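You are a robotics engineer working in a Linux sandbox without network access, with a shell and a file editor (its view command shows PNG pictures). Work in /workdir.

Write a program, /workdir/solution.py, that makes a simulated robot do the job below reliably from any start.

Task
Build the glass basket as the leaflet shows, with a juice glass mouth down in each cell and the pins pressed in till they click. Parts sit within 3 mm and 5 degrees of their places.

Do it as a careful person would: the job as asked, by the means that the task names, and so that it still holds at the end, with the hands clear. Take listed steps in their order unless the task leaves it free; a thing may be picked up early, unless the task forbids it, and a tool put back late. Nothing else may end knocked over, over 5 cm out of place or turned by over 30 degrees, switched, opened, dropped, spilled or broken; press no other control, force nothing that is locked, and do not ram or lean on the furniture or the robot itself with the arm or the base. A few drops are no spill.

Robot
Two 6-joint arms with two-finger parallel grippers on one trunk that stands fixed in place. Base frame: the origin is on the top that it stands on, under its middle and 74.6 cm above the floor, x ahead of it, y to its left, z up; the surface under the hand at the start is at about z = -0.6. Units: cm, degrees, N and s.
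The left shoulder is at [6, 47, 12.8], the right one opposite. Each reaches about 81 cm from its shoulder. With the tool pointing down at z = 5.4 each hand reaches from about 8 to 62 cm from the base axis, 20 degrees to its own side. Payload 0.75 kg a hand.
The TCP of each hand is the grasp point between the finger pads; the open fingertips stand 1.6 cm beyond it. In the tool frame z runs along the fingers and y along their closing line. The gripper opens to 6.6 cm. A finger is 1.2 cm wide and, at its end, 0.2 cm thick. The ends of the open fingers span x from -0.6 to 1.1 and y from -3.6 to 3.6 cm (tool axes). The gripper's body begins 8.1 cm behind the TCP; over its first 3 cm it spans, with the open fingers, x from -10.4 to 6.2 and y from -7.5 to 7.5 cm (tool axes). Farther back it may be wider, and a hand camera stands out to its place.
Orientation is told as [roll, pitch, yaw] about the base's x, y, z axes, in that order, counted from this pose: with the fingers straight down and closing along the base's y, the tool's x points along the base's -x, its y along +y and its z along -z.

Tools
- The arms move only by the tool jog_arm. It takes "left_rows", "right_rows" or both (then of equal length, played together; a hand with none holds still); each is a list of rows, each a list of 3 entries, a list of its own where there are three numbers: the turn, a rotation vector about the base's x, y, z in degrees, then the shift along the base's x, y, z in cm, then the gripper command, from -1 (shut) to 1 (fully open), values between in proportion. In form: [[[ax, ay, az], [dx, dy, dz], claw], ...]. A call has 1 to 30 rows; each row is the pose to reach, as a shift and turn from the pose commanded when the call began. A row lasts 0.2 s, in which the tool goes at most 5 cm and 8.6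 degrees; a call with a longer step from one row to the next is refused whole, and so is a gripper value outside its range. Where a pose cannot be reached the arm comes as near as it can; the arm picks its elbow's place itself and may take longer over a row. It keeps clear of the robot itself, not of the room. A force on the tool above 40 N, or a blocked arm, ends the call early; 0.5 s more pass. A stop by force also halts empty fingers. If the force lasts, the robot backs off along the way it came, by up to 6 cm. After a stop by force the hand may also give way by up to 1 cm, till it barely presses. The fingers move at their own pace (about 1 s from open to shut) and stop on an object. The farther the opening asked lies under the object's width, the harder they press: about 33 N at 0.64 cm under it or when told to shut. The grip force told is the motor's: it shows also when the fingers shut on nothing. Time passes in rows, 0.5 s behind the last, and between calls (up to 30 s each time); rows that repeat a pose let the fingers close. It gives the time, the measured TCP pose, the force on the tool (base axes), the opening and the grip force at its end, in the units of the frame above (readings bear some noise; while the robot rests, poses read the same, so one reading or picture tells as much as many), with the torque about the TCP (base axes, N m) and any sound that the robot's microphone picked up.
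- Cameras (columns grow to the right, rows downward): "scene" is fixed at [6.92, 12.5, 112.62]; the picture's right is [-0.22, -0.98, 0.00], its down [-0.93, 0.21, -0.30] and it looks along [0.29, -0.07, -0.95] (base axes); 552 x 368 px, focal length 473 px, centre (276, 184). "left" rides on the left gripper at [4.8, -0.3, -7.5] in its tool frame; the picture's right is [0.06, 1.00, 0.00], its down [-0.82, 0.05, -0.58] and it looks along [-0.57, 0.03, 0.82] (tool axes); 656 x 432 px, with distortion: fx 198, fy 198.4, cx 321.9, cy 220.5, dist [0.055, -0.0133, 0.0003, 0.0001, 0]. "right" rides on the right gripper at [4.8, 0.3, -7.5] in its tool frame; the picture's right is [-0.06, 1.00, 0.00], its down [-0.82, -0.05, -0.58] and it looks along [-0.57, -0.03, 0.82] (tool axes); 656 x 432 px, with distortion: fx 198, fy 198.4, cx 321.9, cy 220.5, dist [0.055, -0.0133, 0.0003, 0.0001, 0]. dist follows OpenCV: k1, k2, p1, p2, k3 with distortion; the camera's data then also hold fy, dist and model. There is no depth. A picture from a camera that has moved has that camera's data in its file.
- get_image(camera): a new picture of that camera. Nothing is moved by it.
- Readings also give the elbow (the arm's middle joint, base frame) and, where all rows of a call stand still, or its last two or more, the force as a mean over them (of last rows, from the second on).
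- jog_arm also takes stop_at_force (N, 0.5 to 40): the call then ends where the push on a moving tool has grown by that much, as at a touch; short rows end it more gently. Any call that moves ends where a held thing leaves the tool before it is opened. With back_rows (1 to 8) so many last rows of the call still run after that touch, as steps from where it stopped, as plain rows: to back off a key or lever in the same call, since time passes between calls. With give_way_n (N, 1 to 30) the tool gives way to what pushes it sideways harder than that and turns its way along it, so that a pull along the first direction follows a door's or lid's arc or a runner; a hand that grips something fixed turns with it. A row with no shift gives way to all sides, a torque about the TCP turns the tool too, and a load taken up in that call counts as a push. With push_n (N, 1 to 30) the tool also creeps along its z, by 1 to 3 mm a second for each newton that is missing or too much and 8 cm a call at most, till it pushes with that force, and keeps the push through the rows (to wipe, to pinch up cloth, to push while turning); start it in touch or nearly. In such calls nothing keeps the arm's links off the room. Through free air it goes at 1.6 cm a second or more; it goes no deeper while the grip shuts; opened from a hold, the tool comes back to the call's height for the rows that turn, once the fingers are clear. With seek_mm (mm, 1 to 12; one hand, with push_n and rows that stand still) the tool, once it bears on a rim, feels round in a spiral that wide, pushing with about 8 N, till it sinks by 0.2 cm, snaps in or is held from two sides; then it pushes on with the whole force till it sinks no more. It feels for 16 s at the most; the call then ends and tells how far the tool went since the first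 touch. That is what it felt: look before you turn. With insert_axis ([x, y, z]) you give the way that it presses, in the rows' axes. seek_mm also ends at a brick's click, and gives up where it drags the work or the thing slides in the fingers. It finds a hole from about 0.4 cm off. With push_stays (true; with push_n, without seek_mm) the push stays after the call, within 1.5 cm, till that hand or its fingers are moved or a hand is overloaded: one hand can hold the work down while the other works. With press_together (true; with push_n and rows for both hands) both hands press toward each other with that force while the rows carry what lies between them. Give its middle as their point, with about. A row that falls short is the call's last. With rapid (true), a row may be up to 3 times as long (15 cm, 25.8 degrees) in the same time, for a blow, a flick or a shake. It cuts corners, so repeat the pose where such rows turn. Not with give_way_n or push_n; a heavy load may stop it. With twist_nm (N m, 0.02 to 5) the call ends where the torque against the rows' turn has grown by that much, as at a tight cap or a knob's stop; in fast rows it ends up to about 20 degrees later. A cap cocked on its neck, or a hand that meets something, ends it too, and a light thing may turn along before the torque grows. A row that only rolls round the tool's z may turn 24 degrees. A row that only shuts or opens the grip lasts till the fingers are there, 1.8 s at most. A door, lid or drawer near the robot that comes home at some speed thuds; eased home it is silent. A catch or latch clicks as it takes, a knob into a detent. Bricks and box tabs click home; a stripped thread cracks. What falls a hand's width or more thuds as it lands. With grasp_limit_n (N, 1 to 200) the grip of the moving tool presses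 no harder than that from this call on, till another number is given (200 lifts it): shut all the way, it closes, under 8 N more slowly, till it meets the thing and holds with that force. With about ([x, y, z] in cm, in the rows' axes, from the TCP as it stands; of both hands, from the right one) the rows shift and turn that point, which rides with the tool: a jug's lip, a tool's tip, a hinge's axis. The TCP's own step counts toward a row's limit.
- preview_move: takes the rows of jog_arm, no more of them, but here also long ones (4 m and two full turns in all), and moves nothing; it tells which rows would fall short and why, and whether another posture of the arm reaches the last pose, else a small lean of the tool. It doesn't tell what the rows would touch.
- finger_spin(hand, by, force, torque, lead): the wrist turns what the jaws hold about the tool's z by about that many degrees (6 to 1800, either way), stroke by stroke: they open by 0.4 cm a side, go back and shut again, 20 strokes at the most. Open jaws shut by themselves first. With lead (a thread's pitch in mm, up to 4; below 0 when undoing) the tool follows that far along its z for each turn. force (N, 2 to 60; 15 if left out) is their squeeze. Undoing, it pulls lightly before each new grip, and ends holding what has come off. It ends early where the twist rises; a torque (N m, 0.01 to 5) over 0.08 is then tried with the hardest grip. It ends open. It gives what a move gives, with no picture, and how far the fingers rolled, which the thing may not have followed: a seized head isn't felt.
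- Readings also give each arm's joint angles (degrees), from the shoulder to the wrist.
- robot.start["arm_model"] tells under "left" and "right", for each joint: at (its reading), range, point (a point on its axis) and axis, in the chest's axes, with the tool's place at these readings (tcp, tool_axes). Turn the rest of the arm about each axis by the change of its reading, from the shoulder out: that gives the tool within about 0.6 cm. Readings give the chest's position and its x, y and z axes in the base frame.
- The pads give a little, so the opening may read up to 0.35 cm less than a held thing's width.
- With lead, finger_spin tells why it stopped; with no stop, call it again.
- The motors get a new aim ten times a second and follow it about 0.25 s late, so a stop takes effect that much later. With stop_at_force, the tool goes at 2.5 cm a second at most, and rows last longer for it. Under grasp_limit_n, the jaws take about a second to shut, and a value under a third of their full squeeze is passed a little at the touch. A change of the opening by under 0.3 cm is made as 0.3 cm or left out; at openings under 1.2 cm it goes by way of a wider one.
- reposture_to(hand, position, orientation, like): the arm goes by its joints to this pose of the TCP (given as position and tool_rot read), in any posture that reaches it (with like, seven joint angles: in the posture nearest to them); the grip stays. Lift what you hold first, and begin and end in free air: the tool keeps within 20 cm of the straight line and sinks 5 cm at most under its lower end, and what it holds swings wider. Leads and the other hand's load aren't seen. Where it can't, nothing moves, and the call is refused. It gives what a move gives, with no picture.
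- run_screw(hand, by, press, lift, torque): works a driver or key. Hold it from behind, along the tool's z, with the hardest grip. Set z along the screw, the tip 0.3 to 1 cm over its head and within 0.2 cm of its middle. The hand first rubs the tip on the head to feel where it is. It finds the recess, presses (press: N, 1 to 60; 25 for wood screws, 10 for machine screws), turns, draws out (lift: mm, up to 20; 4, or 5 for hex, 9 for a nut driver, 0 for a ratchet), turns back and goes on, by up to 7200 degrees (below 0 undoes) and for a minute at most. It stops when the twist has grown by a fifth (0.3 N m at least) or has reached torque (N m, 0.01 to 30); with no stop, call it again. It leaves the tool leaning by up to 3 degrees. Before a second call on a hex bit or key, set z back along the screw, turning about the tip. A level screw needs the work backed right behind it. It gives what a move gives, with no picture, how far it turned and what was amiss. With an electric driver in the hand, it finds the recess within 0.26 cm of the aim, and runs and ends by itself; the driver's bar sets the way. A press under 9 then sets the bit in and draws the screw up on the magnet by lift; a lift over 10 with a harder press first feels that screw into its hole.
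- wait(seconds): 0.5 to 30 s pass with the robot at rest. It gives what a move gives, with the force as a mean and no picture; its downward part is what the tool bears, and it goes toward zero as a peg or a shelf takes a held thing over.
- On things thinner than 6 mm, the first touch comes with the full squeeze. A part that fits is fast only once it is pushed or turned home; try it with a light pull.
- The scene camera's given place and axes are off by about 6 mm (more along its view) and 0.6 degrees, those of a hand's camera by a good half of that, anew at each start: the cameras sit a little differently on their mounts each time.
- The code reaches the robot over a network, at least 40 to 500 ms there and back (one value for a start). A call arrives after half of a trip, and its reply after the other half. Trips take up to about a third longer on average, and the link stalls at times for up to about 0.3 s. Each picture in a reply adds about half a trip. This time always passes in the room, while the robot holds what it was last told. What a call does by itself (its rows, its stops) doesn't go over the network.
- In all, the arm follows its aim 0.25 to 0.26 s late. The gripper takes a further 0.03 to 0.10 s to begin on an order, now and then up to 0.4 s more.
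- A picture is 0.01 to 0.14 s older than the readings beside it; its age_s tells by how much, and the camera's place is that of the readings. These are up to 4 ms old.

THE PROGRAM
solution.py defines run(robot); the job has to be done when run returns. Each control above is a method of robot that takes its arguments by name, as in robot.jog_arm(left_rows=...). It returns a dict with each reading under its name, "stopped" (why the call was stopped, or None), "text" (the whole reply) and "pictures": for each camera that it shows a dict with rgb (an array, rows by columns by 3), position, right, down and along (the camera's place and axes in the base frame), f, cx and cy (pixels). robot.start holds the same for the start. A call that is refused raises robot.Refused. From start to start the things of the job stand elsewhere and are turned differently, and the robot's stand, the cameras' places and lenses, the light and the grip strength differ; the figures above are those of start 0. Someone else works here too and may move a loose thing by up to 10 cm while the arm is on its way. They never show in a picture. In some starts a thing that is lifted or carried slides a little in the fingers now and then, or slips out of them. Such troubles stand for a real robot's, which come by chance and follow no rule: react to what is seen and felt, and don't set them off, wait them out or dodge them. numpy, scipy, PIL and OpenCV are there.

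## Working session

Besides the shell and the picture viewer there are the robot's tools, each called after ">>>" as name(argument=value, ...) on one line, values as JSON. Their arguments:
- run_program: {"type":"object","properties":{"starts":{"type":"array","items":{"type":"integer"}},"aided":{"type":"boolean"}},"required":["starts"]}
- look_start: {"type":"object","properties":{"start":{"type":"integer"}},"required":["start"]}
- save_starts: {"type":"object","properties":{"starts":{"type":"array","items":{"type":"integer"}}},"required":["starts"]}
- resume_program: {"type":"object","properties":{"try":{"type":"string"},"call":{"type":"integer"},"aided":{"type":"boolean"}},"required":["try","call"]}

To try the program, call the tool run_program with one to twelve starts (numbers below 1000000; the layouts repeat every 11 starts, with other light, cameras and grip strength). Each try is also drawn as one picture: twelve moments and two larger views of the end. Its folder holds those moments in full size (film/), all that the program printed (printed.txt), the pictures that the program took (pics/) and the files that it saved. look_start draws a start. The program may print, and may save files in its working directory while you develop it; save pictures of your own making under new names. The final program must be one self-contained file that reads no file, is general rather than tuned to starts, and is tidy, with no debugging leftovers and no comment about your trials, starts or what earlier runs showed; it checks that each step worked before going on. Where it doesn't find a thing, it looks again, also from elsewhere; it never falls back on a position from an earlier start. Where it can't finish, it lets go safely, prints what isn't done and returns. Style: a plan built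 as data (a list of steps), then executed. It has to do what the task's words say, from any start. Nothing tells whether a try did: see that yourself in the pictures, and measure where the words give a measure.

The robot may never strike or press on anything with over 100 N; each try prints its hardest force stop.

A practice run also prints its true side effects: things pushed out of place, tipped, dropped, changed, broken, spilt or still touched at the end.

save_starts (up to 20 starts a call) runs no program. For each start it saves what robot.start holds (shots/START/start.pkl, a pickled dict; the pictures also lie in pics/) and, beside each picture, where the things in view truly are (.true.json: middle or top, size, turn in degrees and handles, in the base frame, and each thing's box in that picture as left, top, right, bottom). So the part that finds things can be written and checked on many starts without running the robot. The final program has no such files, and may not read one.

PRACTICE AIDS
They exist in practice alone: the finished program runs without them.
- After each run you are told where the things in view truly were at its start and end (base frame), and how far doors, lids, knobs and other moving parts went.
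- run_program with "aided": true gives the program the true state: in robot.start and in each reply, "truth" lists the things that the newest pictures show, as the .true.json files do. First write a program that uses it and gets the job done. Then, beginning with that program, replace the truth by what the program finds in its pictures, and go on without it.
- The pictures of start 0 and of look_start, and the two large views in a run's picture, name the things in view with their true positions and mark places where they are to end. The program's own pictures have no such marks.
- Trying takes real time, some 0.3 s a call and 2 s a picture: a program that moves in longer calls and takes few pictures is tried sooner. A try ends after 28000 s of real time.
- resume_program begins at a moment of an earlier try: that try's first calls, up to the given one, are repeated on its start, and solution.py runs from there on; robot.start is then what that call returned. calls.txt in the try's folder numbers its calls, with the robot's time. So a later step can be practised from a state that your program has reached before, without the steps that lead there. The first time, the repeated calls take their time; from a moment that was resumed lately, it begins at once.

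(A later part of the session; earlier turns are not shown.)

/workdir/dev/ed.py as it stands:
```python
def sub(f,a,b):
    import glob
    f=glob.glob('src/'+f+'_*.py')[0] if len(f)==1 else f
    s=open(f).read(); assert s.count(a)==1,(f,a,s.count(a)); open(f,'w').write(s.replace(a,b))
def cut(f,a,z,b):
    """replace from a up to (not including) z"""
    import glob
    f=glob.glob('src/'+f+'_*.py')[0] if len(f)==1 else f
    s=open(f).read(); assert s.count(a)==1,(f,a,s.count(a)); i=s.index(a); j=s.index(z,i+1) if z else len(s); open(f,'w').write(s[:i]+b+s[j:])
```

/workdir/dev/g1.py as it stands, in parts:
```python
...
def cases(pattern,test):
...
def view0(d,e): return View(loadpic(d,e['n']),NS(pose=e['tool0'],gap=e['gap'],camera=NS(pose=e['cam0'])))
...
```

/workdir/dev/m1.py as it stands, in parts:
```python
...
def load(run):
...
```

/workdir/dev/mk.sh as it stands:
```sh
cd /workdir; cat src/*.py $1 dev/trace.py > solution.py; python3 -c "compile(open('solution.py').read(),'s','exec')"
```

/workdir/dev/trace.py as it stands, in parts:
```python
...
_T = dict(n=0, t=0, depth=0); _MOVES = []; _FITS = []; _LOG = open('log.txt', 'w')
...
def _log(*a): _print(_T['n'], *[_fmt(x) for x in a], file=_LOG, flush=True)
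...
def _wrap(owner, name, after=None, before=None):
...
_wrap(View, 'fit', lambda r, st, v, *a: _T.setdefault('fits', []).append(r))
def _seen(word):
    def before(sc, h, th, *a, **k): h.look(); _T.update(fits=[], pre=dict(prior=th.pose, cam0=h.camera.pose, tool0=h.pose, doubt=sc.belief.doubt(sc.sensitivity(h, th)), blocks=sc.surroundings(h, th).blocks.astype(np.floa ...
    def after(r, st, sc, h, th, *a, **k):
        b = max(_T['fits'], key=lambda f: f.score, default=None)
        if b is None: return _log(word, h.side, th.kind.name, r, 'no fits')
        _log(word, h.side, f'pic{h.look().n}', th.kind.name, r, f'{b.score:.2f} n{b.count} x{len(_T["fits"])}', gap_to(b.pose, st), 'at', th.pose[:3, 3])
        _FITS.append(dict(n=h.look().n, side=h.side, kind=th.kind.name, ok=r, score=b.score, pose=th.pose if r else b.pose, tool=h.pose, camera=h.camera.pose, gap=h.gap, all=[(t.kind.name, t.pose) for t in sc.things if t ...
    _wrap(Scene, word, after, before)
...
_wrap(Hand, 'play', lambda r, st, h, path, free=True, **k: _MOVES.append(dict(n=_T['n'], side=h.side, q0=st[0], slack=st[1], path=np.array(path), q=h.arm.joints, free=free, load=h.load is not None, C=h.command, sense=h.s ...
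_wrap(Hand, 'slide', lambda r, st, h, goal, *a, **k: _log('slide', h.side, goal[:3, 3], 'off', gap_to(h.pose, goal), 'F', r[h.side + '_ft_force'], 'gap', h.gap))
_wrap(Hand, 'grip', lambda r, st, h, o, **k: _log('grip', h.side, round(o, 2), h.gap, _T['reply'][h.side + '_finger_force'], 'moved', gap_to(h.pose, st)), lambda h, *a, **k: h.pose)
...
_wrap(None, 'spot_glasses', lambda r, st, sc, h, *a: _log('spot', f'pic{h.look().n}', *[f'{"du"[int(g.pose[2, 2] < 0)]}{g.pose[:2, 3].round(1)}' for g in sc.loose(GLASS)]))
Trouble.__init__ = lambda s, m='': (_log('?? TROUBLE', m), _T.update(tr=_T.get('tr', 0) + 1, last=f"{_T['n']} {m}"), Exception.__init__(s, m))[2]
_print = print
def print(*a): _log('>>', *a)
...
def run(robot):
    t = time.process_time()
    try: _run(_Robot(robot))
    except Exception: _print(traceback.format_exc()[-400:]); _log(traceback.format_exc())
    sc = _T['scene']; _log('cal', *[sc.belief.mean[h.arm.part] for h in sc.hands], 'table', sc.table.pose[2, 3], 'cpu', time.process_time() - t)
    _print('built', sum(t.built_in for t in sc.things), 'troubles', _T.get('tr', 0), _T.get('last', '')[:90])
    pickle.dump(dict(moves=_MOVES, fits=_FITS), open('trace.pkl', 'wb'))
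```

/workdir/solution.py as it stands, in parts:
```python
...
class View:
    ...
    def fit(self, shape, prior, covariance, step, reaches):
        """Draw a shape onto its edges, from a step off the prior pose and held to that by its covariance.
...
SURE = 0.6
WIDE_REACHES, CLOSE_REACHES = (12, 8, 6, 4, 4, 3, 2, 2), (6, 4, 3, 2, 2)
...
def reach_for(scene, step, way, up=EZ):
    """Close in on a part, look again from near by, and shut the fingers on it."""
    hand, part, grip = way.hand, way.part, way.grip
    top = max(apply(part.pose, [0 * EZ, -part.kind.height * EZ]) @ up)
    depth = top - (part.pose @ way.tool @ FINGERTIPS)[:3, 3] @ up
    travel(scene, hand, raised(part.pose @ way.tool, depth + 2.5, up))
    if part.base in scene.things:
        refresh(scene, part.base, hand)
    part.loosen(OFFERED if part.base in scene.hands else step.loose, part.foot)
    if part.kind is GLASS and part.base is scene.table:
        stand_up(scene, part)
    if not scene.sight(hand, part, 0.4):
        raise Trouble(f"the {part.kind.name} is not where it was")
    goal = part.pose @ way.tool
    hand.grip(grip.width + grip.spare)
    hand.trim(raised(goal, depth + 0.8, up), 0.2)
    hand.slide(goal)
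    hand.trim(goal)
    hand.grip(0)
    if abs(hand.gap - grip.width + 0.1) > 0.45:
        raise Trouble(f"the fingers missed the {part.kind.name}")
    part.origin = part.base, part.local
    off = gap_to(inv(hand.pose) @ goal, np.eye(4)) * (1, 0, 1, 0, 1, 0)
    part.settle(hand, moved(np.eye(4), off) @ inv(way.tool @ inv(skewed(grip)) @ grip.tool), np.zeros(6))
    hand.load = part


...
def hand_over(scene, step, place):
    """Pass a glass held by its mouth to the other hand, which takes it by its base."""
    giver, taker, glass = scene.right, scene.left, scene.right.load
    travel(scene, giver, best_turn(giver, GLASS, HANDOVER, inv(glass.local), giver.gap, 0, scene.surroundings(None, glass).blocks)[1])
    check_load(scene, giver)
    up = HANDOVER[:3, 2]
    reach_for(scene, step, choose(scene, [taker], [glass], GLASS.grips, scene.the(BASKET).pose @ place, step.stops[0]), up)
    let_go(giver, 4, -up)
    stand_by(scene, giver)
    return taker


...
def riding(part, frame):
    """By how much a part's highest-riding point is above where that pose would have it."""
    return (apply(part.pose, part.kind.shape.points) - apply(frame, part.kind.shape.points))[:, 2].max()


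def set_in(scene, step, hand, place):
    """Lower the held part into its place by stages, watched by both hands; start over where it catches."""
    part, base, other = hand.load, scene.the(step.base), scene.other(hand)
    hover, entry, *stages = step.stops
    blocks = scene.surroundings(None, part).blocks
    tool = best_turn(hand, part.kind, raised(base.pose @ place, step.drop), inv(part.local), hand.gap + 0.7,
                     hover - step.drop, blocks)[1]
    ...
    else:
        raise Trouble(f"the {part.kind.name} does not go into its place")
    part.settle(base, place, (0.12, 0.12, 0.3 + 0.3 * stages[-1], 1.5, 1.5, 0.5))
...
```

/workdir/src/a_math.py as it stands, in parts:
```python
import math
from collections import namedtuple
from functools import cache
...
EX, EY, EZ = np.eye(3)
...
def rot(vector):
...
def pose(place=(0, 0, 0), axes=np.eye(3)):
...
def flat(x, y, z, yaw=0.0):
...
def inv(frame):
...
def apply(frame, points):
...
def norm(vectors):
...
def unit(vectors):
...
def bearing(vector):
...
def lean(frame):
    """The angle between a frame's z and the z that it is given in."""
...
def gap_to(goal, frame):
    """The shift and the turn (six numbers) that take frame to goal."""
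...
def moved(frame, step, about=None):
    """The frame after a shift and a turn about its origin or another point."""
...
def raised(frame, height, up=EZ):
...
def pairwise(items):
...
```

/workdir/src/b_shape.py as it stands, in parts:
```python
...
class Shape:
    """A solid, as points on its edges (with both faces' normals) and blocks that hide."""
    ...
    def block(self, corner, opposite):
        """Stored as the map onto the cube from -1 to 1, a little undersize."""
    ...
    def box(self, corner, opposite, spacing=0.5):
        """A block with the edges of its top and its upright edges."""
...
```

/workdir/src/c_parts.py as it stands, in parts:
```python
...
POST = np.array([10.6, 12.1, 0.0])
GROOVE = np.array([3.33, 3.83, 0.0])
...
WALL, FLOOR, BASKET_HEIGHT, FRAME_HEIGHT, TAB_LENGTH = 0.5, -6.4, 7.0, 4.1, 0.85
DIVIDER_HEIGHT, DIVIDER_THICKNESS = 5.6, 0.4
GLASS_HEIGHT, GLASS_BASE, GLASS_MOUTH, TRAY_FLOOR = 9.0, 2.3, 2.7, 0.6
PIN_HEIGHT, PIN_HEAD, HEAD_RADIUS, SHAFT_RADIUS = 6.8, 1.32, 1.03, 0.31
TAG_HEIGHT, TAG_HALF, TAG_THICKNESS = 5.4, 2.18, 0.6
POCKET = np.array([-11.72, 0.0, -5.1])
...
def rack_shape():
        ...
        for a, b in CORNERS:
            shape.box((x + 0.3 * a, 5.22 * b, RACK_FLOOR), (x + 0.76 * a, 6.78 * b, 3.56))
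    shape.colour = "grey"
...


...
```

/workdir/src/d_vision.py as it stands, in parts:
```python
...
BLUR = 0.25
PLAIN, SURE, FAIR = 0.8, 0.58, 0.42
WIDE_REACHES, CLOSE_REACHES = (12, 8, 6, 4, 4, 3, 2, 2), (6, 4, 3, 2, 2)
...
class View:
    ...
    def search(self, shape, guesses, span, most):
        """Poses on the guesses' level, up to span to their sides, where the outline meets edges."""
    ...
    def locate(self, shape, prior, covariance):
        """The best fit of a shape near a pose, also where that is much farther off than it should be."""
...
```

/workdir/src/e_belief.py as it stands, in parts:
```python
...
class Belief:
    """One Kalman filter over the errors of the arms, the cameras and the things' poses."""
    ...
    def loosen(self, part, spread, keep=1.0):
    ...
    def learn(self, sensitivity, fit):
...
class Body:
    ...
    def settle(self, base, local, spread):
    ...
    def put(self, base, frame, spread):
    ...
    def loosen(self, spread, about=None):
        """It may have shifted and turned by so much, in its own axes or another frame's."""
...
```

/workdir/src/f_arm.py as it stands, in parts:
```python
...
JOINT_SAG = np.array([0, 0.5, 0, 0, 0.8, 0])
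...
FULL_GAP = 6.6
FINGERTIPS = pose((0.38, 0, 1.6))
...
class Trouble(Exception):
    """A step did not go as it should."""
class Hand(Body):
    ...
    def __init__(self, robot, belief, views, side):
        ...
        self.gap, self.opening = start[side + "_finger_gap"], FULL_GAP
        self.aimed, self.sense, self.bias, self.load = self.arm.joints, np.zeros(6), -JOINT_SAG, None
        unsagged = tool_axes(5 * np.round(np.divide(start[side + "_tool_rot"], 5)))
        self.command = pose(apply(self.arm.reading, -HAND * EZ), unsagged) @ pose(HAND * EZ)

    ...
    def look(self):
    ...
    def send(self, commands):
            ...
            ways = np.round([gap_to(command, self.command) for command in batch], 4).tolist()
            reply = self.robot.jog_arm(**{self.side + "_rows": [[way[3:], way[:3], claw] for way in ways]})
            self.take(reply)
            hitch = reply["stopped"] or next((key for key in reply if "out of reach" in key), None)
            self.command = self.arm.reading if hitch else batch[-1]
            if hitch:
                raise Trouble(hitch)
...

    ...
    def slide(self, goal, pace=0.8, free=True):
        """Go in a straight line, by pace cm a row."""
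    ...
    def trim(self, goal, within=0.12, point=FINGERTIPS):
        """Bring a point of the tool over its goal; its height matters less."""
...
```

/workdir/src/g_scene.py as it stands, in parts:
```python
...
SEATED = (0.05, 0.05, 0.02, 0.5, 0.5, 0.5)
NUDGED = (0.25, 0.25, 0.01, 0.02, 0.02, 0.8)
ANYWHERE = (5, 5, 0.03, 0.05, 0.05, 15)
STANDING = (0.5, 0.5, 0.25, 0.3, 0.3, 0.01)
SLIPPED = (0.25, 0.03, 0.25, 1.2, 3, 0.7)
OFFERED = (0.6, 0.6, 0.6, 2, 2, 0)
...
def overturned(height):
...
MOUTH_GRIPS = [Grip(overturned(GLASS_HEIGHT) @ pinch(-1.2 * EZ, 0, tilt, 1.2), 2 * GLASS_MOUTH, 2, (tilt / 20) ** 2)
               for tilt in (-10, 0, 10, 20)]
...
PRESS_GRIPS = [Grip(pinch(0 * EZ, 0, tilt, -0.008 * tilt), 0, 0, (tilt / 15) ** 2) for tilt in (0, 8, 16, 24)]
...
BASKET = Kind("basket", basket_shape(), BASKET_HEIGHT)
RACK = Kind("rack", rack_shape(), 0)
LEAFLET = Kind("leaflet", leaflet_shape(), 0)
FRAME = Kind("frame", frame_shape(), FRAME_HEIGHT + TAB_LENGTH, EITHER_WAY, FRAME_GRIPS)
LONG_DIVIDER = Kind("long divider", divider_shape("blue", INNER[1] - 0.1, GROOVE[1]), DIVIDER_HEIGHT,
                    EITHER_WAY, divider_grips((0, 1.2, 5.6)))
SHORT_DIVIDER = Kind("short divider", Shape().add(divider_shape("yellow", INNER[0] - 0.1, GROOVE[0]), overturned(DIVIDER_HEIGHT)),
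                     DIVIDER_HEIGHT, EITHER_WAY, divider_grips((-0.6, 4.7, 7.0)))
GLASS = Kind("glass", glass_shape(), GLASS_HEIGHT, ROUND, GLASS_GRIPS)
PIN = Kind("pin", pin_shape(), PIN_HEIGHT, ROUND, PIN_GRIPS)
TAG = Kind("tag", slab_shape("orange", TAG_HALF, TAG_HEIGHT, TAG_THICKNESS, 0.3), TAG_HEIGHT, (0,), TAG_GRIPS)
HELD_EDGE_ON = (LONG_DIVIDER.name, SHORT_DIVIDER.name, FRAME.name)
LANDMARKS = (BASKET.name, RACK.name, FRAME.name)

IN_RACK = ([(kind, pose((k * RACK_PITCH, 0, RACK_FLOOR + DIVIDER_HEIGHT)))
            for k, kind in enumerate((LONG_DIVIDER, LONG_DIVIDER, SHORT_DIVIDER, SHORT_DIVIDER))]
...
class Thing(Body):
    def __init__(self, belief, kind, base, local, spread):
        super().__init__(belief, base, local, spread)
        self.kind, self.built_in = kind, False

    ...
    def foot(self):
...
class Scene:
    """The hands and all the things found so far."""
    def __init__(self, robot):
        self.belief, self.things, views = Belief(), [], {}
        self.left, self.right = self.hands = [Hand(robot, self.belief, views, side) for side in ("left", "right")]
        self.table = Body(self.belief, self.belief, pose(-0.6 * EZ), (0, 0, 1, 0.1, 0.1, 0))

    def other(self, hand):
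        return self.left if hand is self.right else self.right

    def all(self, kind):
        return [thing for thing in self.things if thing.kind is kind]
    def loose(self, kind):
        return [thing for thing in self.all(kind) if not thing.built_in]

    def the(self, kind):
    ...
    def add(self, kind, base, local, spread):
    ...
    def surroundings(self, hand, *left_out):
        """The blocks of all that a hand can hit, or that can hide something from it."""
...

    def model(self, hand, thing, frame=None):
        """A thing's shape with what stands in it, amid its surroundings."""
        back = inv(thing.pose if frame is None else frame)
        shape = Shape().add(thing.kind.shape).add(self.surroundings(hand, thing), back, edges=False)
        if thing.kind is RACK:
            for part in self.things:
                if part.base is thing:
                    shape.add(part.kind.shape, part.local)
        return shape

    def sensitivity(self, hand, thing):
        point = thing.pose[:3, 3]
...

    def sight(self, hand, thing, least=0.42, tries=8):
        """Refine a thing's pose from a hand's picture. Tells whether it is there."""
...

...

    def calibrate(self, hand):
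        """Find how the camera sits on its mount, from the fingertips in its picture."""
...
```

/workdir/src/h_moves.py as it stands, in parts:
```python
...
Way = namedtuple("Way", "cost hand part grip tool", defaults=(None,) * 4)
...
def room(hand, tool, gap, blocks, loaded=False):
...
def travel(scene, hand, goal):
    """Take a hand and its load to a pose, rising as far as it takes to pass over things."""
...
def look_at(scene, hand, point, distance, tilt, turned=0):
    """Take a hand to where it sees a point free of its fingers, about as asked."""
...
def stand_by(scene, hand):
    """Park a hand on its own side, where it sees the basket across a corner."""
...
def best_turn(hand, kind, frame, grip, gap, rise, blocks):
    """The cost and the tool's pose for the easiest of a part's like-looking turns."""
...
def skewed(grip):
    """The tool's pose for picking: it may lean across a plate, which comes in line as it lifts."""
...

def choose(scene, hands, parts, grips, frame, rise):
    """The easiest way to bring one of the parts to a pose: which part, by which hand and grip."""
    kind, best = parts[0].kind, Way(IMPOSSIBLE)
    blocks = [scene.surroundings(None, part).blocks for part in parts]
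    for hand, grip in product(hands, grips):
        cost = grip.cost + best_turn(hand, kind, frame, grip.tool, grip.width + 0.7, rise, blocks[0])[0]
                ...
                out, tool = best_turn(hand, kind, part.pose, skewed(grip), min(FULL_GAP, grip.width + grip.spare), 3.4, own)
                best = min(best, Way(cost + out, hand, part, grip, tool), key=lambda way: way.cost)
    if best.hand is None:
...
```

View /workdir/v/a.png

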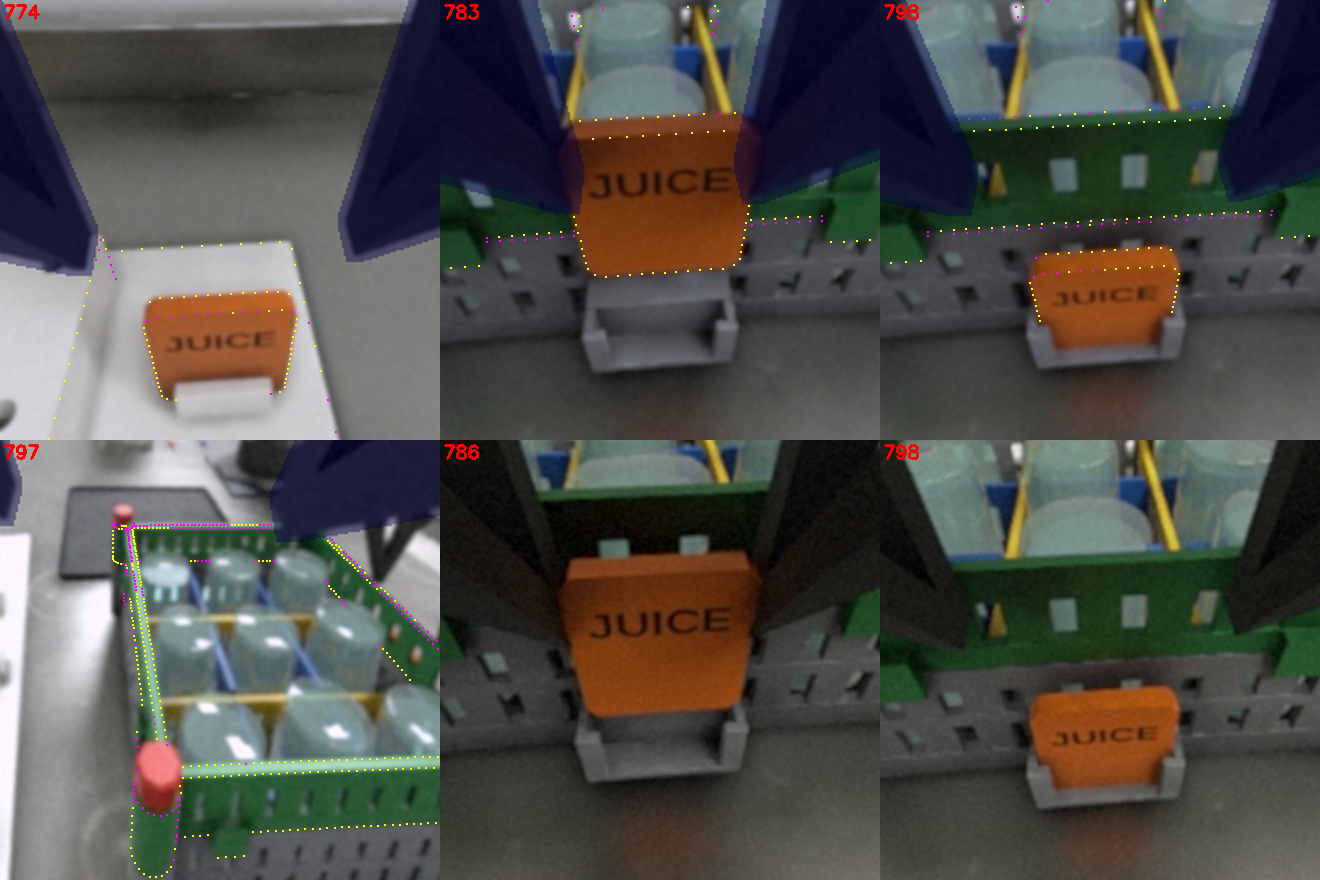

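```bash
cd /workdir && cat > dev/g5.py <<'E'
from g1 import *
import lib
def trial(kind,test,every,opts,make,spread):
    C=list(cases('013*',lambda e:e['kind']==kind and e['ok'] and test(e)))[::every]; V=[(view0(d,e),e) for d,e in C]
    for o in opts:
        lib.__dict__.update(o); sh=make(); sc=[]
        for v,e in V:
            m=Shape().add(sh).add(NS(blocks=e['blocks']),inv(e['prior']),edges=False)
            sc.append(v.fit(m,e['cam0']@inv(e['camera'])@e['pose'],np.diag(spread)**2,np.zeros(6),CLOSE_REACHES).score)
        print(kind,len(V),list(o.values()),round(np.mean(sc),3))
if sys.argv[1]=='g': trial('glass',lambda e:norm((inv(e['tool0'])@e['prior'])[:3,3])<7 and e['score']>.5,5,[dict(GLASS_HEIGHT=h,GLASS_BASE=b,GLASS_MOUTH=m) for h,b,m in ((9,2.3,2.7),(9.2,2.3,2.7),(9.2,2.3,2.75),(9.2,2.35,2.75),(9.2,2.35,2.8),(9.2,2.25,2.7),(8.8,2.3,2.7))],lib.glass_shape,(.3,.3,.3,2,2,.1))
else: trial('frame',lambda e:e['n']>560 and e['score']>.5,4,[dict(FRAME_HEIGHT=h,TAB_LENGTH=t) for h,t in ((4.1,.85),(4.2,.8),(4.2,.9),(4.3,.8))],lib.frame_shape,(.3,.3,.3,1,1,1))
E
python3 dev/g5.py g > /tmp/o1 & python3 dev/g5.py f; wait; cat /tmp/o1
```

```text
frame 22 [4.1, 0.85] 0.737
frame 22 [4.2, 0.8] 0.705
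frame 22 [4.2, 0.9] 0.707
frame 22 [4.3, 0.8] 0.679
glass 36 [9, 2.3, 2.7] 0.791
glass 36 [9.2, 2.3, 2.7] 0.771
glass 36 [9.2, 2.3, 2.75] 0.788
glass 36 [9.2, 2.35, 2.75] 0.797
glass 36 [9.2, 2.35, 2.8] 0.796
glass 36 [9.2, 2.25, 2.7] 0.756
glass 36 [8.8, 2.3, 2.7] 0.792
```

```bash
cd /workdir && cat > /tmp/e.py <<'E'
import sys; sys.path.insert(0,'dev')
from ed import *
sub('a','from collections import namedtuple','from collections import Counter, namedtuple\nfrom contextlib import suppress')
sub('c','-11.72','-11.8')
sub('c','shape.box((x + 0.3 * a','shape.block((x + 0.3 * a')
sub('f','''        self.aimed, self.sense, self.bias, self.load = self.arm.joints, np.zeros(6), -JOINT_SAG, None
''','''        self.aimed, self.sense, self.bias = self.arm.joints, np.zeros(6), -JOINT_SAG
        self.load, self.way_out = None, None
''')
sub('f','''            reply = self.robot.jog_arm(**{self.side + "_rows": [[way[3:], way[:3], claw] for way in ways]})
''','''            try:
                reply = self.robot.jog_arm(**{self.side + "_rows": [[way[3:], way[:3], claw] for way in ways]})
            except self.robot.Refused as refusal:
                raise Trouble(str(refusal)) from refusal
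''')
sub('g','self.kind, self.built_in = kind, False','self.kind, self.built_by, self.home = kind, None, None')
sub('g','if not thing.built_in]','if not thing.built_by]')
sub('g','''        self.belief, self.things, views = Belief(), [], {}''','''        self.belief, self.things, self.done, views = Belief(), [], set(), {}''')
sub('g','''(0, 0, 1, 0.1, 0.1, 0))
''','''(0, 0, 1, 0.1, 0.1, 0))
        for kind, x, y in WHEREABOUTS:
            self.add(kind, self.table, flat(x, y, kind.height), ANYWHERE)
        for kind, local in IN_RACK:
            self.add(kind, self.the(RACK), local, SEATED)
''')
sub('g','''IN_RACK = (''','''WHEREABOUTS = ((FRAME, 33, 35), (LEAFLET, 52, 36), (BASKET, 32, 2), (RACK, 50, 2))  # where the search for each begins
IN_RACK = (''')
cut('g','    def sight(self','    def calibrate','''    def sight(self, hand, thing, least=FAIR):
        """Refine a thing's pose from a hand's picture. Tells whether it is there."""
        view, sensitivity = hand.look(), self.sensitivity(hand, thing)
        best = view.locate(self.model(hand, thing), thing.pose, self.belief.doubt(sensitivity))
        if best.score < least or best.count < (80 if thing.kind.name in LANDMARKS else 20):
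            return False
        self.belief.learn(sensitivity, best)
        return True

    def seek(self, hand, thing, least):
        """Search a hand's picture for a big thing on the table. Only a sure match counts as its having moved."""
        view, before, shape = hand.look(), thing.pose, self.model(hand, thing)
        doubt = self.belief.doubt(self.sensitivity(hand, thing)) + np.diag(ANYWHERE) ** 2
        guesses = view.search(shape, [moved(before, np.r_[0, 0, 0, yaw * EZ]) for yaw in range(-32, 33, 4)], 12, 10)
        fits = [(view.fit(self.model(hand, thing, guess), guess, doubt, np.zeros(6), WIDE_REACHES), guess) for guess in guesses]
        best, guess = max(fits, key=lambda entry: entry[0].score * (entry[0].count > min(150, len(shape.points) / 4)))
        if view.fit(shape, before, doubt, np.zeros(6), CLOSE_REACHES).score > best.score - 0.08 and self.sight(hand, thing, least):
            return True
        if best.score < SURE:
            return False
        thing.put(thing.base, guess, ANYWHERE)
        self.belief.learn(self.sensitivity(hand, thing), best)
        return True

''')
cut('g','    def model(self','    def sensitivity','''    def model(self, hand, thing, frame=None):
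        """A thing's shape with what stands in it, amid its surroundings."""
        riders = [part for part in self.things if part.root is thing and part is not thing]
        shape = Shape().add(thing.kind.shape)
        for part in riders:
            shape.add(part.kind.shape, inv(thing.pose) @ part.pose, edges=thing.kind is RACK)
        return shape.add(self.surroundings(hand, thing, *riders), inv(thing.pose if frame is None else frame), edges=False)

''')
sub('d','0.8, 0.58, 0.42','0.8, 0.56, 0.4')
sub('h','''def choose(scene, hands, parts, grips, frame, rise):
    """The easiest way to bring one of the parts to a pose: which part, by which hand and grip."""''','''def choose(scene, hands, parts, grips, frame, rise):
    """The easiest way to bring one of the parts to a pose: which part, by which hand and grip.

    A part that is built in already comes last; it serves where no hand reaches both the rack and the pose.
    """''')
sub('h','Way(cost + out, hand','Way(cost + out + 4 * bool(part.built_by), hand')
E
python3 /tmp/e.py; cat > src/i_steps.py <<'E'


# ---------------------------------------------------------------- finding things

DETOURS = ((0, 0, 0), (0, 0, 35), (6, 6, -30), (-6, -6, 0), (6, -6, 20), (-6, 6, -20))
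OVERVIEWS = {"frame": (0 * EZ, 5), "leaflet": (-8 * EY, 25), "basket": (0 * EZ, 20), "rack": ((4, -6, 3), 35)}
GLASS_COUNT = 9


def find(scene, hand, thing):
    """Look for a big thing round where it is expected, from several sides if need be."""
    focus, tilt = OVERVIEWS[thing.kind.name]
    for x, y, turn in DETOURS:
        look_at(scene, hand, apply(thing.pose, focus) + (x, y, 0), 32, tilt, turn)
        thing.loosen(NUDGED)
        if scene.seek(hand, thing, 0.5):
            return
    raise Trouble(f"the {thing.kind.name} is not to be seen")


def survey(scene, _step):
    """Find the big things. Seeing them from several postures also shows how each arm's readings are off."""
    left, right = scene.hands
    basket, rack = scene.the(BASKET), scene.the(RACK)
    unchecked = [hand for hand in scene.hands if not scene.calibrate(hand)]
    for kind, *_ in WHEREABOUTS:
        find(scene, left, scene.the(kind))
    for hand in scene.hands:
        stand_by(scene, hand)
        if hand in unchecked:
            scene.calibrate(hand)
        if not scene.sight(hand, basket, SURE):
            find(scene, hand, basket)
    look_at(scene, right, apply(rack.pose, (4, -10, 3)), 30, 35, -15)
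    if not scene.sight(right, rack, SURE):
        find(scene, right, rack)


def refresh(scene, thing, hand, watcher=None):
    """Bring a big thing up to date. Whether it has been moved shows best to a hand that watches from afar."""
    root = thing.root
    root.loosen(NUDGED)
    if watcher and not (scene.sight(watcher, root, SURE) or scene.seek(watcher, root, FAIR)):
        raise Trouble(f"the {root.kind.name} is not where it was")
    scene.sight(hand, root)


def inspect(scene, part, hand, *watchers):
    """Look at a part at a hand's fingertips. That hand sees it best, unless it sees it edge on."""
    eyes = watchers if part.kind.name in HELD_EDGE_ON else (hand,) if part.kind is GLASS else (hand, *watchers)
    return any([scene.sight(eye, part) for eye in eyes])


def confirm(scene, part, hand):
    """Measure a part that a hand has just left; from elsewhere, if it does not show from here."""
    if inspect(scene, part, hand, scene.other(hand)):
        return
    for turn in (0, 40, -40):
        look_at(scene, hand, part.pose[:3, 3], 20, 25, turn)
        refresh(scene, part, hand)
        if scene.sight(hand, part):
            return
    raise Trouble(f"the {part.kind.name} is not where it was put")


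def stand_up(scene, glass):
    """Take a loose glass to be upright and about where it was seen."""
    glass.settle(scene.table, pose(glass.local[:3, 3], rot(180 * (glass.pose[2, 2] < 0) * EX)), STANDING)


def spot_glasses(scene, hand, middle):
    """Add the glasses that stand round a point, either way up, and are not known yet."""
    view, level = hand.look(), flat(*middle[:2], scene.table.pose[2, 3] + TRAY_FLOOR + GLASS_HEIGHT)
    fits = [view.fit(GLASS.shape, guess, np.diag(STANDING) ** 2, np.zeros(6), CLOSE_REACHES)
            for stand in (level, level @ overturned(GLASS_HEIGHT)) for guess in view.search(GLASS.shape, [stand], 18, 20)]
    for fit in sorted(fits, key=lambda fit: -fit.score):
        free = all(norm((fit.pose - glass.pose)[:2, 3]) > 4.4 for glass in scene.all(GLASS))
        outside = (np.abs(inv(scene.the(BASKET).pose) @ fit.pose)[:2, 3] > POST[:2]).any()
        if free and outside and fit.score > SURE and fit.count > 45 and len(scene.all(GLASS)) < GLASS_COUNT:
            scene.add(GLASS, scene.table, inv(scene.table.pose) @ fit.pose, STANDING)


def find_glasses(scene):
    """Account for all the glasses that are not in the basket."""
    hand = scene.right
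    loose = [glass for glass in scene.all(GLASS) if glass.base is scene.table]
    beside = apply(scene.the(BASKET).pose, -29 * EY)
    middle = np.mean([glass.pose[:3, 3] for glass in loose] + [beside], 0) * (1, 1, 0) + 6 * EZ
    for x, y, turn in DETOURS:
        look_at(scene, hand, middle + (x, y, 0), 31, 0, turn - 10)
        while loose:
            glass = loose.pop()
            stand_up(scene, glass)
            if not scene.sight(hand, glass, 0.5):
                scene.things.remove(glass)
        if len(scene.all(GLASS)) < GLASS_COUNT:
            spot_glasses(scene, hand, middle + (x, y, 0))
        if len(scene.all(GLASS)) == GLASS_COUNT:
            break
E
cat > src/j_handling.py <<'E'


# ---------------------------------------------------------------- handling

HANDOVER = pose((42, 3, 26), rot(-90 * EX))
NUDGES = 0.15 * np.array([(0, 0, 0), (0, 0, 0), (1, 0, 0), (-1, 0, 0), (0, 1, 0), (0, -1, 0)])
HARDEST_PRESS = 34


def reach_for(scene, way, play, up=EZ):
    """Close in on a part, look again from near by, and shut the fingers on it."""
    hand, part, grip = way.hand, way.part, way.grip
    top = max(apply(part.pose, [0 * EZ, -part.kind.height * EZ]) @ up)
    depth = top - (part.pose @ way.tool @ FINGERTIPS)[:3, 3] @ up
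    travel(scene, hand, raised(part.pose @ way.tool, depth + 2.5, up))
    if part.base in scene.things:
        refresh(scene, part.base, hand)
    part.loosen(play, part.foot)
    if part.kind is GLASS and part.base is scene.table:
        stand_up(scene, part)
    if not scene.sight(hand, part, SURE if part.kind is FRAME else FAIR):
        raise Trouble(f"the {part.kind.name} is not where it was")
    goal, hand.way_out = part.pose @ way.tool, up
    if grip.width + grip.spare < FULL_GAP:
        hand.grip(grip.width + grip.spare)
    hand.trim(raised(goal, depth + 0.8, up), 0.2)
    hand.slide(goal)
    hand.trim(goal)
    hand.grip(0)
    if abs(hand.gap - grip.width + 0.1) > 0.45 or hand.gap < 0.15:
        raise Trouble(f"the fingers missed the {part.kind.name}")
    if part.base not in scene.hands:
        part.home = part.base, part.local
    scene.done.discard(part.built_by)
    off = gap_to(inv(hand.pose) @ goal, np.eye(4)) * (1, 0, 1, 0, 1, 0)
    part.settle(hand, moved(np.eye(4), off) @ inv(way.tool @ inv(skewed(grip)) @ grip.tool), np.zeros(6))
    hand.load, part.built_by = part, None


def let_go(hand, up=EZ):
    """Open a little, draw back till the fingers are clear, and only then open wide."""
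    hand.load, hand.way_out = None, up
    hand.grip(hand.gap + 0.9)
    hand.slide(raised(hand.pose, 4.6, up))
    hand.way_out = None
    hand.grip(FULL_GAP)


def check_load(scene, hand, *watchers):
    """Find how the part sits in the fingers by now."""
    if hand.gap < 0.15:
        raise Trouble(f"the {hand.load.kind.name} has slipped out")
    hand.load.loosen(SLIPPED, hand.pose @ pose(1.1 * EZ))
    inspect(scene, hand.load, hand, *watchers)


def fetch(scene, step):
    """Pick up the part that is easiest to bring to a place. One that sits there badly goes first, then any mouth-up glass."""
    job, base = step.job, scene.the(step.job.base)
    misplaced = [part for part in scene.loose(job.kind) if part.base is base]
    if job.kind is GLASS and not misplaced:
        find_glasses(scene)
    parts = misplaced or scene.loose(job.kind)
    upturned = [part for part in parts if part.pose[2, 2] < -0.7]
    if not parts:
        raise Trouble(f"no {job.kind.name} is to be seen")
    if upturned:
        way = choose(scene, [scene.right], upturned, MOUTH_GRIPS, HANDOVER, 0)
    else:
        way = choose(scene, scene.hands, scene.all(PIN) if job.kind is PIN and not misplaced else parts, job.kind.grips,
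                     raised(base.pose @ step.place, job.drop), job.stops[0] - job.drop)
    lift = job.stops[1] + 0.6 if way.part.base is base else job.lift
    stand_by(scene, scene.other(way.hand))
    reach_for(scene, way, job.play)
    way.hand.slide(raised(way.hand.pose, lift))
    way.hand.way_out = None
    return way.hand


def hand_over(scene, step):
    """Pass a glass held by its mouth to the other hand, which takes it by its base."""
    giver, taker, glass = scene.right, scene.left, scene.right.load
    blocks, up = scene.surroundings(None, glass).blocks, HANDOVER[:3, 2]
    travel(scene, giver, best_turn(giver, GLASS, HANDOVER, inv(glass.local), giver.gap, 0, blocks)[1])
    check_load(scene, giver)
    way = choose(scene, [taker], [glass], GLASS.grips, scene.the(BASKET).pose @ step.place, step.job.stops[0])
    reach_for(scene, way, OFFERED, up)
    glass.home = glass.home[0], glass.home[1] @ overturned(GLASS_HEIGHT)
    let_go(giver, -up)
    stand_by(scene, giver)
    return taker


def set_in(scene, hand, job, place, stops):
    """Lower the held part into its place by stages, watched by both hands; start over where it catches."""
    part, base, other = hand.load, scene.the(job.base), scene.other(hand)
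    hover, entry, *stages = stops
    blocks = scene.surroundings(None, part).blocks
    tool = best_turn(hand, part.kind, raised(base.pose @ place, job.drop), inv(part.local), hand.gap + 0.7,
                     hover - job.drop, blocks)[1]
    if tool is None:
        raise Trouble(f"the hand cannot reach the place of the {part.kind.name}")
    place = inv(base.pose) @ raised(tool, -job.drop) @ part.local
    while stages[-1] < job.drop and room(hand, raised(tool, stages[-1] - job.drop), hand.gap + 0.7, blocks) < 0.45:
        stages[-1] += 0.5

    def goal(height):
        return base.pose @ pose(aside + nudge + height * EZ) @ place @ inv(part.local)

    def watch(base_shows=part.kind is not FRAME):
        if base_shows:
            refresh(scene, base, hand, other)
        check_load(scene, hand, other)

    def lower(top, bottom):
        for height in np.linspace(top, bottom - 0.25, 2 + int((top - bottom) / 0.9))[1:]:
            hand.slide(goal(height), 0.45, free=False)
            if gap_to(hand.pose, goal(height))[2] > 0.8:
                break
        watch()
        return riding(part, raised(base.pose @ place, bottom)) < min(0.9, 0.4 * (top - bottom))

    aside, nudge = np.zeros((2, 3))
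    travel(scene, hand, goal(hover))
    for nudge in NUDGES:
        watch(True)
        hand.way_out = EZ
        hand.trim(goal(hover), 1, inv(hand.pose) @ part.foot)
        hand.trim(goal(entry + 0.6), 0.3, inv(hand.pose) @ part.foot)
        watch()
        hand.trim(goal(entry), 0.1, inv(hand.pose) @ part.foot)
        if all(lower(*heights) for heights in pairwise([entry] + stages)):
            break
        leaning = (inv(base.pose) @ part.pose)[:3, 2] * (1, 1, 0)
        aside = aside + 0.15 * unit(leaning) * (norm(leaning) > 0.06)  # it leans away from where it caught
        hand.slide(raised(hand.pose, goal(hover)[2, 3] - hand.pose[2, 3]), 0.5)
        hand.way_out = None
    else:
        raise Trouble(f"the {part.kind.name} does not go into its place")
    part.put(base, pose((part.foot @ inv(pose(-part.kind.height * EZ)))[:3, 3], base.pose @ place), np.zeros(6))
    part.settle(base, raised(place, stops[-1]), job.rest)
    let_go(hand)
    if part.kind is not FRAME:
        refresh(scene, base, hand, other)
    confirm(scene, part, hand)


def riding(part, frame):
    """By how much a part's highest-riding point is above where that pose would have it."""
    return (apply(part.pose, part.kind.shape.points) - apply(frame, part.kind.shape.points))[:, 2].max()


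def offset(part, place):
    """How far a part's middle is from where its place would have it."""
    middle = -part.kind.height / 2 * EZ
    return apply(part.local, middle) - apply(place, middle)


def centre(scene, glass, place):
    """Take hold of a glass that stands to one side of its cell and set it down in the middle."""
    basket = glass.base
    way = choose(scene, scene.hands, [glass], GLASS.grips, basket.pose @ place, 0)
    hand = way.hand
    stand_by(scene, scene.other(hand))
    reach_for(scene, way, NUDGED)
    goal = pose(((basket.pose @ place)[:3, 3] - glass.foot[:3, 3]) * (1, 1, 0)) @ hand.pose
    hand.trim(raised(goal, 0.5), 0.1, inv(hand.pose) @ glass.foot)
    hand.slide(raised(goal, -0.1), 0.3, free=False)
    glass.settle(basket, place, UPRIGHT)
    let_go(hand)
    refresh(scene, basket, hand, scene.other(hand))
    confirm(scene, glass, hand)


def build_in(scene, step):
    job = step.job
    hand = next((hand for hand in scene.hands if hand.load), None) or fetch(scene, step)
    part = hand.load
    if part.local[2, 2] > 0:
        hand = hand_over(scene, step)
    set_in(scene, hand, job, step.place, job.stops)
    for _ in range(2):
        if part.kind is GLASS and norm(offset(part, step.place)[:2]) > 0.25:
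            centre(scene, part, step.place)
    off = offset(part, raised(step.place, job.stops[-1]))
    if norm(off[:2]) > 0.8 or off[2] > 0.45 + 0.2 * job.stops[-1] or lean(part.local) > 5:
        raise Trouble(f"the {part.kind.name} does not sit right")
    part.built_by = step.label
    if part.kind is FRAME:  # from now on the basket is followed by its frame, which hides its rim
        basket = part.base
        part.put(scene.table, flat(*part.pose[:2, 3], basket.pose[2, 3] + FRAME_HEIGHT, bearing(basket.pose[:3, 0])), NUDGED)
        part.loosen((0, 0, 0.08, 0.2, 0.2, 0))
        basket.settle(part, inv(step.place), np.zeros(6))


def press_home(scene, step):
    """Press a pin down with the shut fingers till it clicks."""
    base = scene.the(step.job.base)
    pin = min(scene.all(PIN), key=lambda pin: norm((pin.pose - base.pose @ step.place)[:3, 3]))
    way = choose(scene, scene.hands, [pin], PRESS_GRIPS, raised(base.pose @ step.place, -2), 5)
    hand, other = way.hand, scene.other(way.hand)
    stand_by(scene, other)
    travel(scene, hand, raised(pin.pose @ way.tool, 4))
    refresh(scene, base, hand, other)
    pin.loosen(step.job.rest)
    inspect(scene, pin, hand, other)
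    goal, hand.way_out = pin.pose @ way.tool, EZ
    hand.grip(0)
    hand.trim(raised(goal, 0.8))
    for depth in np.arange(0, 8, 0.5):
        reply = hand.slide(raised(goal, -depth), 0.25, free=False)
        clicked = any(sound in str(reply.get("heard")) for sound in ("click", "snap"))
        if clicked or norm(reply[hand.side + "_ft_force"]) > HARDEST_PRESS or goal[2, 3] - hand.pose[2, 3] > 4.5:
            break
    hand.slide(raised(hand.pose, 5))
    hand.way_out = None
    hand.grip(FULL_GAP)
    refresh(scene, base, hand, other)
    pin.settle(base, step.place, step.job.rest)
    confirm(scene, pin, hand)
    if offset(pin, step.place)[2] > (0.6 if clicked else 0.25):
        raise Trouble("the pin has not clicked home")


def back_off(scene):
    """After a trouble: get the fingers clear, and find out whether they still hold their parts."""
    for hand in scene.hands:
        if hand.load:
            hand.grip(0)
            if hand.gap < 0.15:
                hand.load.settle(*hand.load.home, NUDGED)
                hand.load = None
        if hand.way_out is not None and hand.load:
            hand.slide(raised(hand.pose, 6))
            hand.way_out = None
        elif hand.way_out is not None:
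            let_go(hand, hand.way_out)


def recover(scene, step):
    """Back off, and find again the big things that a step needs."""
    back_off(scene)
    free = [hand for hand in scene.hands if not hand.load]
    for hand in free:
        stand_by(scene, hand)
    if step.job:
        needed = [scene.the(BASKET).root] + [part.root for part in scene.loose(step.job.kind)[:len(free) - 1]]
        for thing in needed:
            if thing.kind.name in LANDMARKS:
                hand = free[0 if thing.pose[1, 3] > 10 else -1]
                if len(free) == 2 or not scene.seek(hand, thing, FAIR):
                    find(scene, hand, thing)
                stand_by(scene, hand)


def put_back(scene, hand):
    """Set a held part down where it was picked up."""
    part = hand.load
    base, local = part.home
    tool = best_turn(hand, part.kind, base.pose @ local, inv(part.local), hand.gap + 0.7, 5, scene.surroundings(None, part).blocks)[1]
    if tool is not None:
        travel(scene, hand, raised(tool, 7))
        hand.trim(raised(tool, 4))
        hand.slide(tool, 0.45, free=False)
        part.settle(base, local, NUDGED)
        let_go(hand)


def clear_hands(scene, _step=None):
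    back_off(scene)
    for hand in scene.hands:
        if hand.load:
            put_back(scene, hand)
        stand_by(scene, hand)
E
cat > src/k_plan.py <<'E'


# ---------------------------------------------------------------- the plan
# A job tells how a kind of part is built into its base:
#   play   how loosely it stands where it is picked up
#   lift   how far it has to rise to come free there
#   stops  heights over its place: to hover at, to line up at, and to check at on the way down
#   drop   from how high it may be left to slide in by itself
#   rest   how closely it is to be expected at its last stop once it is let go

Job = namedtuple("Job", "kind base play lift stops drop rest")
Step = namedtuple("Step", "label action job place", defaults=(None, None))
IN_CLIPS = (0.08, 0.2, 0.03, 0.1, 2.5, 0.4)
IN_GROOVES = (0.1, 0.1, 0.4, 1.5, 1.5, 0.5)
LONG_DIVIDERS = Job(LONG_DIVIDER, BASKET, IN_CLIPS, 3.4, (8.5, 6.5, 4.7, 0), 2, IN_GROOVES)
SHORT_DIVIDERS = Job(SHORT_DIVIDER, BASKET, IN_CLIPS, 3.4, (8.5, 6.5, 4.2, 0), 2, IN_GROOVES)
GLASSES = Job(GLASS, BASKET, STANDING, 3, (11, 6.7, 3.8, 0), 0, UPRIGHT)
FRAMES = Job(FRAME, BASKET, NUDGED, 3, (6, 1.5, 0), 0, (0.3, 0.3, 0.3, 1.5, 1.5, 1))
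PINS = Job(PIN, FRAME, (0.08, 0.08, 0.08, 1.2, 1.2, 0), 4.2, (8, 6, 3.2), 3.2, (0.08, 0.08, 0.6, 0.8, 0.8, 0))
TAGS = Job(TAG, BASKET, (0.1, 0.25, 0.05, 0.3, 2, 1), 3, (5, 2.8, 0), 0, (0.12, 0.12, 0.3, 1.5, 2, 1))

DIVIDER_TOP = FLOOR + DIVIDER_HEIGHT
ROWS = {"rear": 1, "middle": 0, "front": -1}
COLUMNS = {"left": 1, "centre": 0, "right": -1}
POSTS = {f"{row} {column} pin": pose(POST * (a, b, 0) + PIN_HEAD * EZ)
         for column, b in reversed(COLUMNS.items()) for row, a in ROWS.items() if a * b}
PLAN = [
    Step("find the parts", survey),
    *[Step(f"set in the {row} long divider", build_in, LONG_DIVIDERS, flat(a * GROOVE[0], 0, DIVIDER_TOP))
      for row, a in ROWS.items() if a],
    *[Step(f"set in the {column} short divider", build_in, SHORT_DIVIDERS, flat(0, b * GROOVE[1], DIVIDER_TOP, 90))
      for column, b in COLUMNS.items() if b],
    *[Step(f"stand a glass mouth down in the {row} {column} cell", build_in, GLASSES,
           pose(2 * GROOVE * (a, b, 0) + (FLOOR + GLASS_HEIGHT) * EZ))
      for column, b in COLUMNS.items() for row, a in ROWS.items()],
    Step("put on the frame", build_in, FRAMES, pose(FRAME_HEIGHT * EZ)),
    *[Step(f"set in the {name}", build_in, PINS, place) for name, place in POSTS.items()],
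    *[Step(f"press home the {name}", press_home, PINS, place) for name, place in POSTS.items()],
    Step("slide the tag into its pocket", build_in, TAGS, pose(POCKET + TAG_HEIGHT * EZ)),
    Step("take the hands clear", clear_hands),
]
ATTEMPTS = 5


def run(robot):
    scene, attempts, troubled = Scene(robot), Counter(), False
    while open_steps := [step for step in PLAN if step.label not in scene.done]:
        step = open_steps[0]
        attempts[step.label] += 1
        if attempts[step.label] > ATTEMPTS:
            with suppress(Trouble):
                clear_hands(scene)
            print("Not done:", "; ".join(step.label for step in open_steps if step.job))
            return
        try:
            if troubled:
                recover(scene, step)
            step.action(scene, step)
            scene.done.add(step.label)
            troubled = False
        except Trouble as trouble:
            print(f"Trouble with '{step.label}': {trouble}")
            troubled = True
    print("The basket is built.")
E
cat > /tmp/e.py <<'E'
import sys; sys.path.insert(0,'dev')
from ed import *
sub('g','SLIPPED = ','UPRIGHT = (0.25, 0.3, 0.12, 0.3, 0.3, 0.01)\nSLIPPED = ')
sub('j','''    part.put(base, pose((part.foot @ inv(pose(-part.kind.height * EZ)))[:3, 3], base.pose @ place), np.zeros(6))
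''','')
sub('j','def set_in(scene, hand, job, place, stops)','def set_in(scene, hand, job, place)')
sub('j','*stages = stops','*stages = job.stops')
sub('j','raised(place, stops[-1])','raised(place, job.stops[-1])')
sub('j','step.place, job.stops)','step.place)')
s=open('dev/trace.py').read()
s=s.replace("sum(t.built_in for t in sc.things)","len(sc.done), '/', len(PLAN)")
s=s.replace("Trouble.__init__ =","_wrap(None, 'confirm', lambda r, st, sc, p, h: _log('++ placed', p.kind.name, gap_to(p.local, st)), lambda sc, p, h: p.local)\n_wrap(None, 'centre', None, lambda *a: _log('++ centre'))\nTrouble.__init__ =")
s=s.replace("b = max(_T['fits'], key=lambda f: f.score, default=None)","b = _T['located'] if word == 'sight' else max(_T['fits'], key=lambda f: f.score * (f.count > 40), default=None)")
s=s.replace("def _seen(word)","_wrap(View, 'locate', lambda r, st, *a: _T.update(located=r))\ndef _seen(word)")
open('dev/trace.py','w').write(s)
E
python3 /tmp/e.py; cat dev/t8.py dev/t5.py | head -60; python3 --version; python3 -m pyflakes --version
```

```text
from t5 import *
for i in range(11):
    sc=mkscene(i); R=sc.the(RACK); B=sc.the(BASKET); sc.add(LEAFLET,sc.table,R.local@flat(1,35.7,0),SEATED); t=time.time(); print(i,end=' ')
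    for st in PLAN:
        if st.kind is GLASS:
            for P in st.places: sc.add(GLASS,B,P,SEATED)
            continue
        for P in st.places:
            b=sc.the(st.base)
            try:
              if st.action is press_home: w=choose(sc,sc.hands,[min(sc.all(PIN),key=lambda p:norm((p.local-P)[:3,3]))],PRESS_GRIPS,b.pose@P,3)
              else: w=choose(sc,sc.hands,sc.loose(st.kind),st.kind.grips,raised(b.pose@P,st.drop),st.stops[0]-st.drop)
            except Trouble: print('| XXX',st.kind.name,end=''); continue
            tip=w.grip.tool@FINGERTIPS
            if w.cost>.9: print(f'| {st.kind.name[:2]} {w.cost:.1f}{w.hand.side[0]} o{-tip[1,3]:.0f} t{180-lean(tip):.0f} s{w.grip.skew} e{w.hand.arm.inverse(raised(w.part.pose@w.tool,3.4))[2]:.0f}',end=' ')
            w.part.settle(b,P,SEATED); w.part.built_in=True
    print('%.0fs'%(time.time()-t),*[h.arm.inverse(pose(np.clip(B.pose[:3,3]+LOOKOUTS[h.side][0],(13,-25,0),(47,32,40)),aim(LOOKOUTS[h.side][1],37)))[1:3].round() for h in sc.hands])
from lib import *
L=pickle.load(open('dev/lay.pkl','rb'))
def mkscene(i):
    st=pickle.load(open(f'shots/{i}/start.pkl','rb')); sc=Scene(NS(start=st)); sc.table.rest=L[i]['table']
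    for k,n in ((BASKET,'b'),(RACK,'r'),(FRAME,'f')): sc.add(k,sc.table,inv(sc.table.pose)@L[i]['T'][n],SEATED)
    for k,P in IN_RACK: sc.add(k,sc.the(RACK),P,SEATED)
    return sc
if __name__=='__main__':
  ims=[]
  for i in range(11):
    sc=mkscene(i); v,_=view7(i,4); sc.left.view=v; lf=sc.add(LEAFLET,sc.table,flat(54,38,0),ANYWHERE); ok=sc.seek(sc.left,lf,6,16,.3)
    print(i,ok,gap_to(inv(sc.the(RACK).pose)@lf.pose@pose(-21.2*EY),np.eye(4))[[0,1,5]],round(v.fit(LEAFLET.shape,lf.pose,np.eye(6)*1e-4,np.zeros(6),(2,)).score,2),end=' '); 
    if i<4: ims.append(draw(v,[(LEAFLET.shape,lf.pose)]))
    B=sc.the(BASKET); t=time.time()
    for p,P in zip(sc.things[3:7],(flat(3.33,0,-.8),flat(-3.33,0,-.8),flat(0,-3.83,-.8,90),flat(0,3.83,-.8,90))):
        c,h,g,T=choose_grip(sc,p,B.pose@P,3.3,7); tip=g.tool@FINGERTIPS
        print(f'| {c:.1f} {h.side[0]} o{-tip[1,3]:.1f} t{180-lean(tip):.0f} s{g.skew} e{h.arm.inverse(p.pose@T)[2]:.0f}',end=' '); p.settle(B,P,SEATED)
    print('%.1fs'%(time.time()-t))
  tile(ims,2,'v/a.png')
Python 3.13.15
python3.13: No module named pyflakes
```

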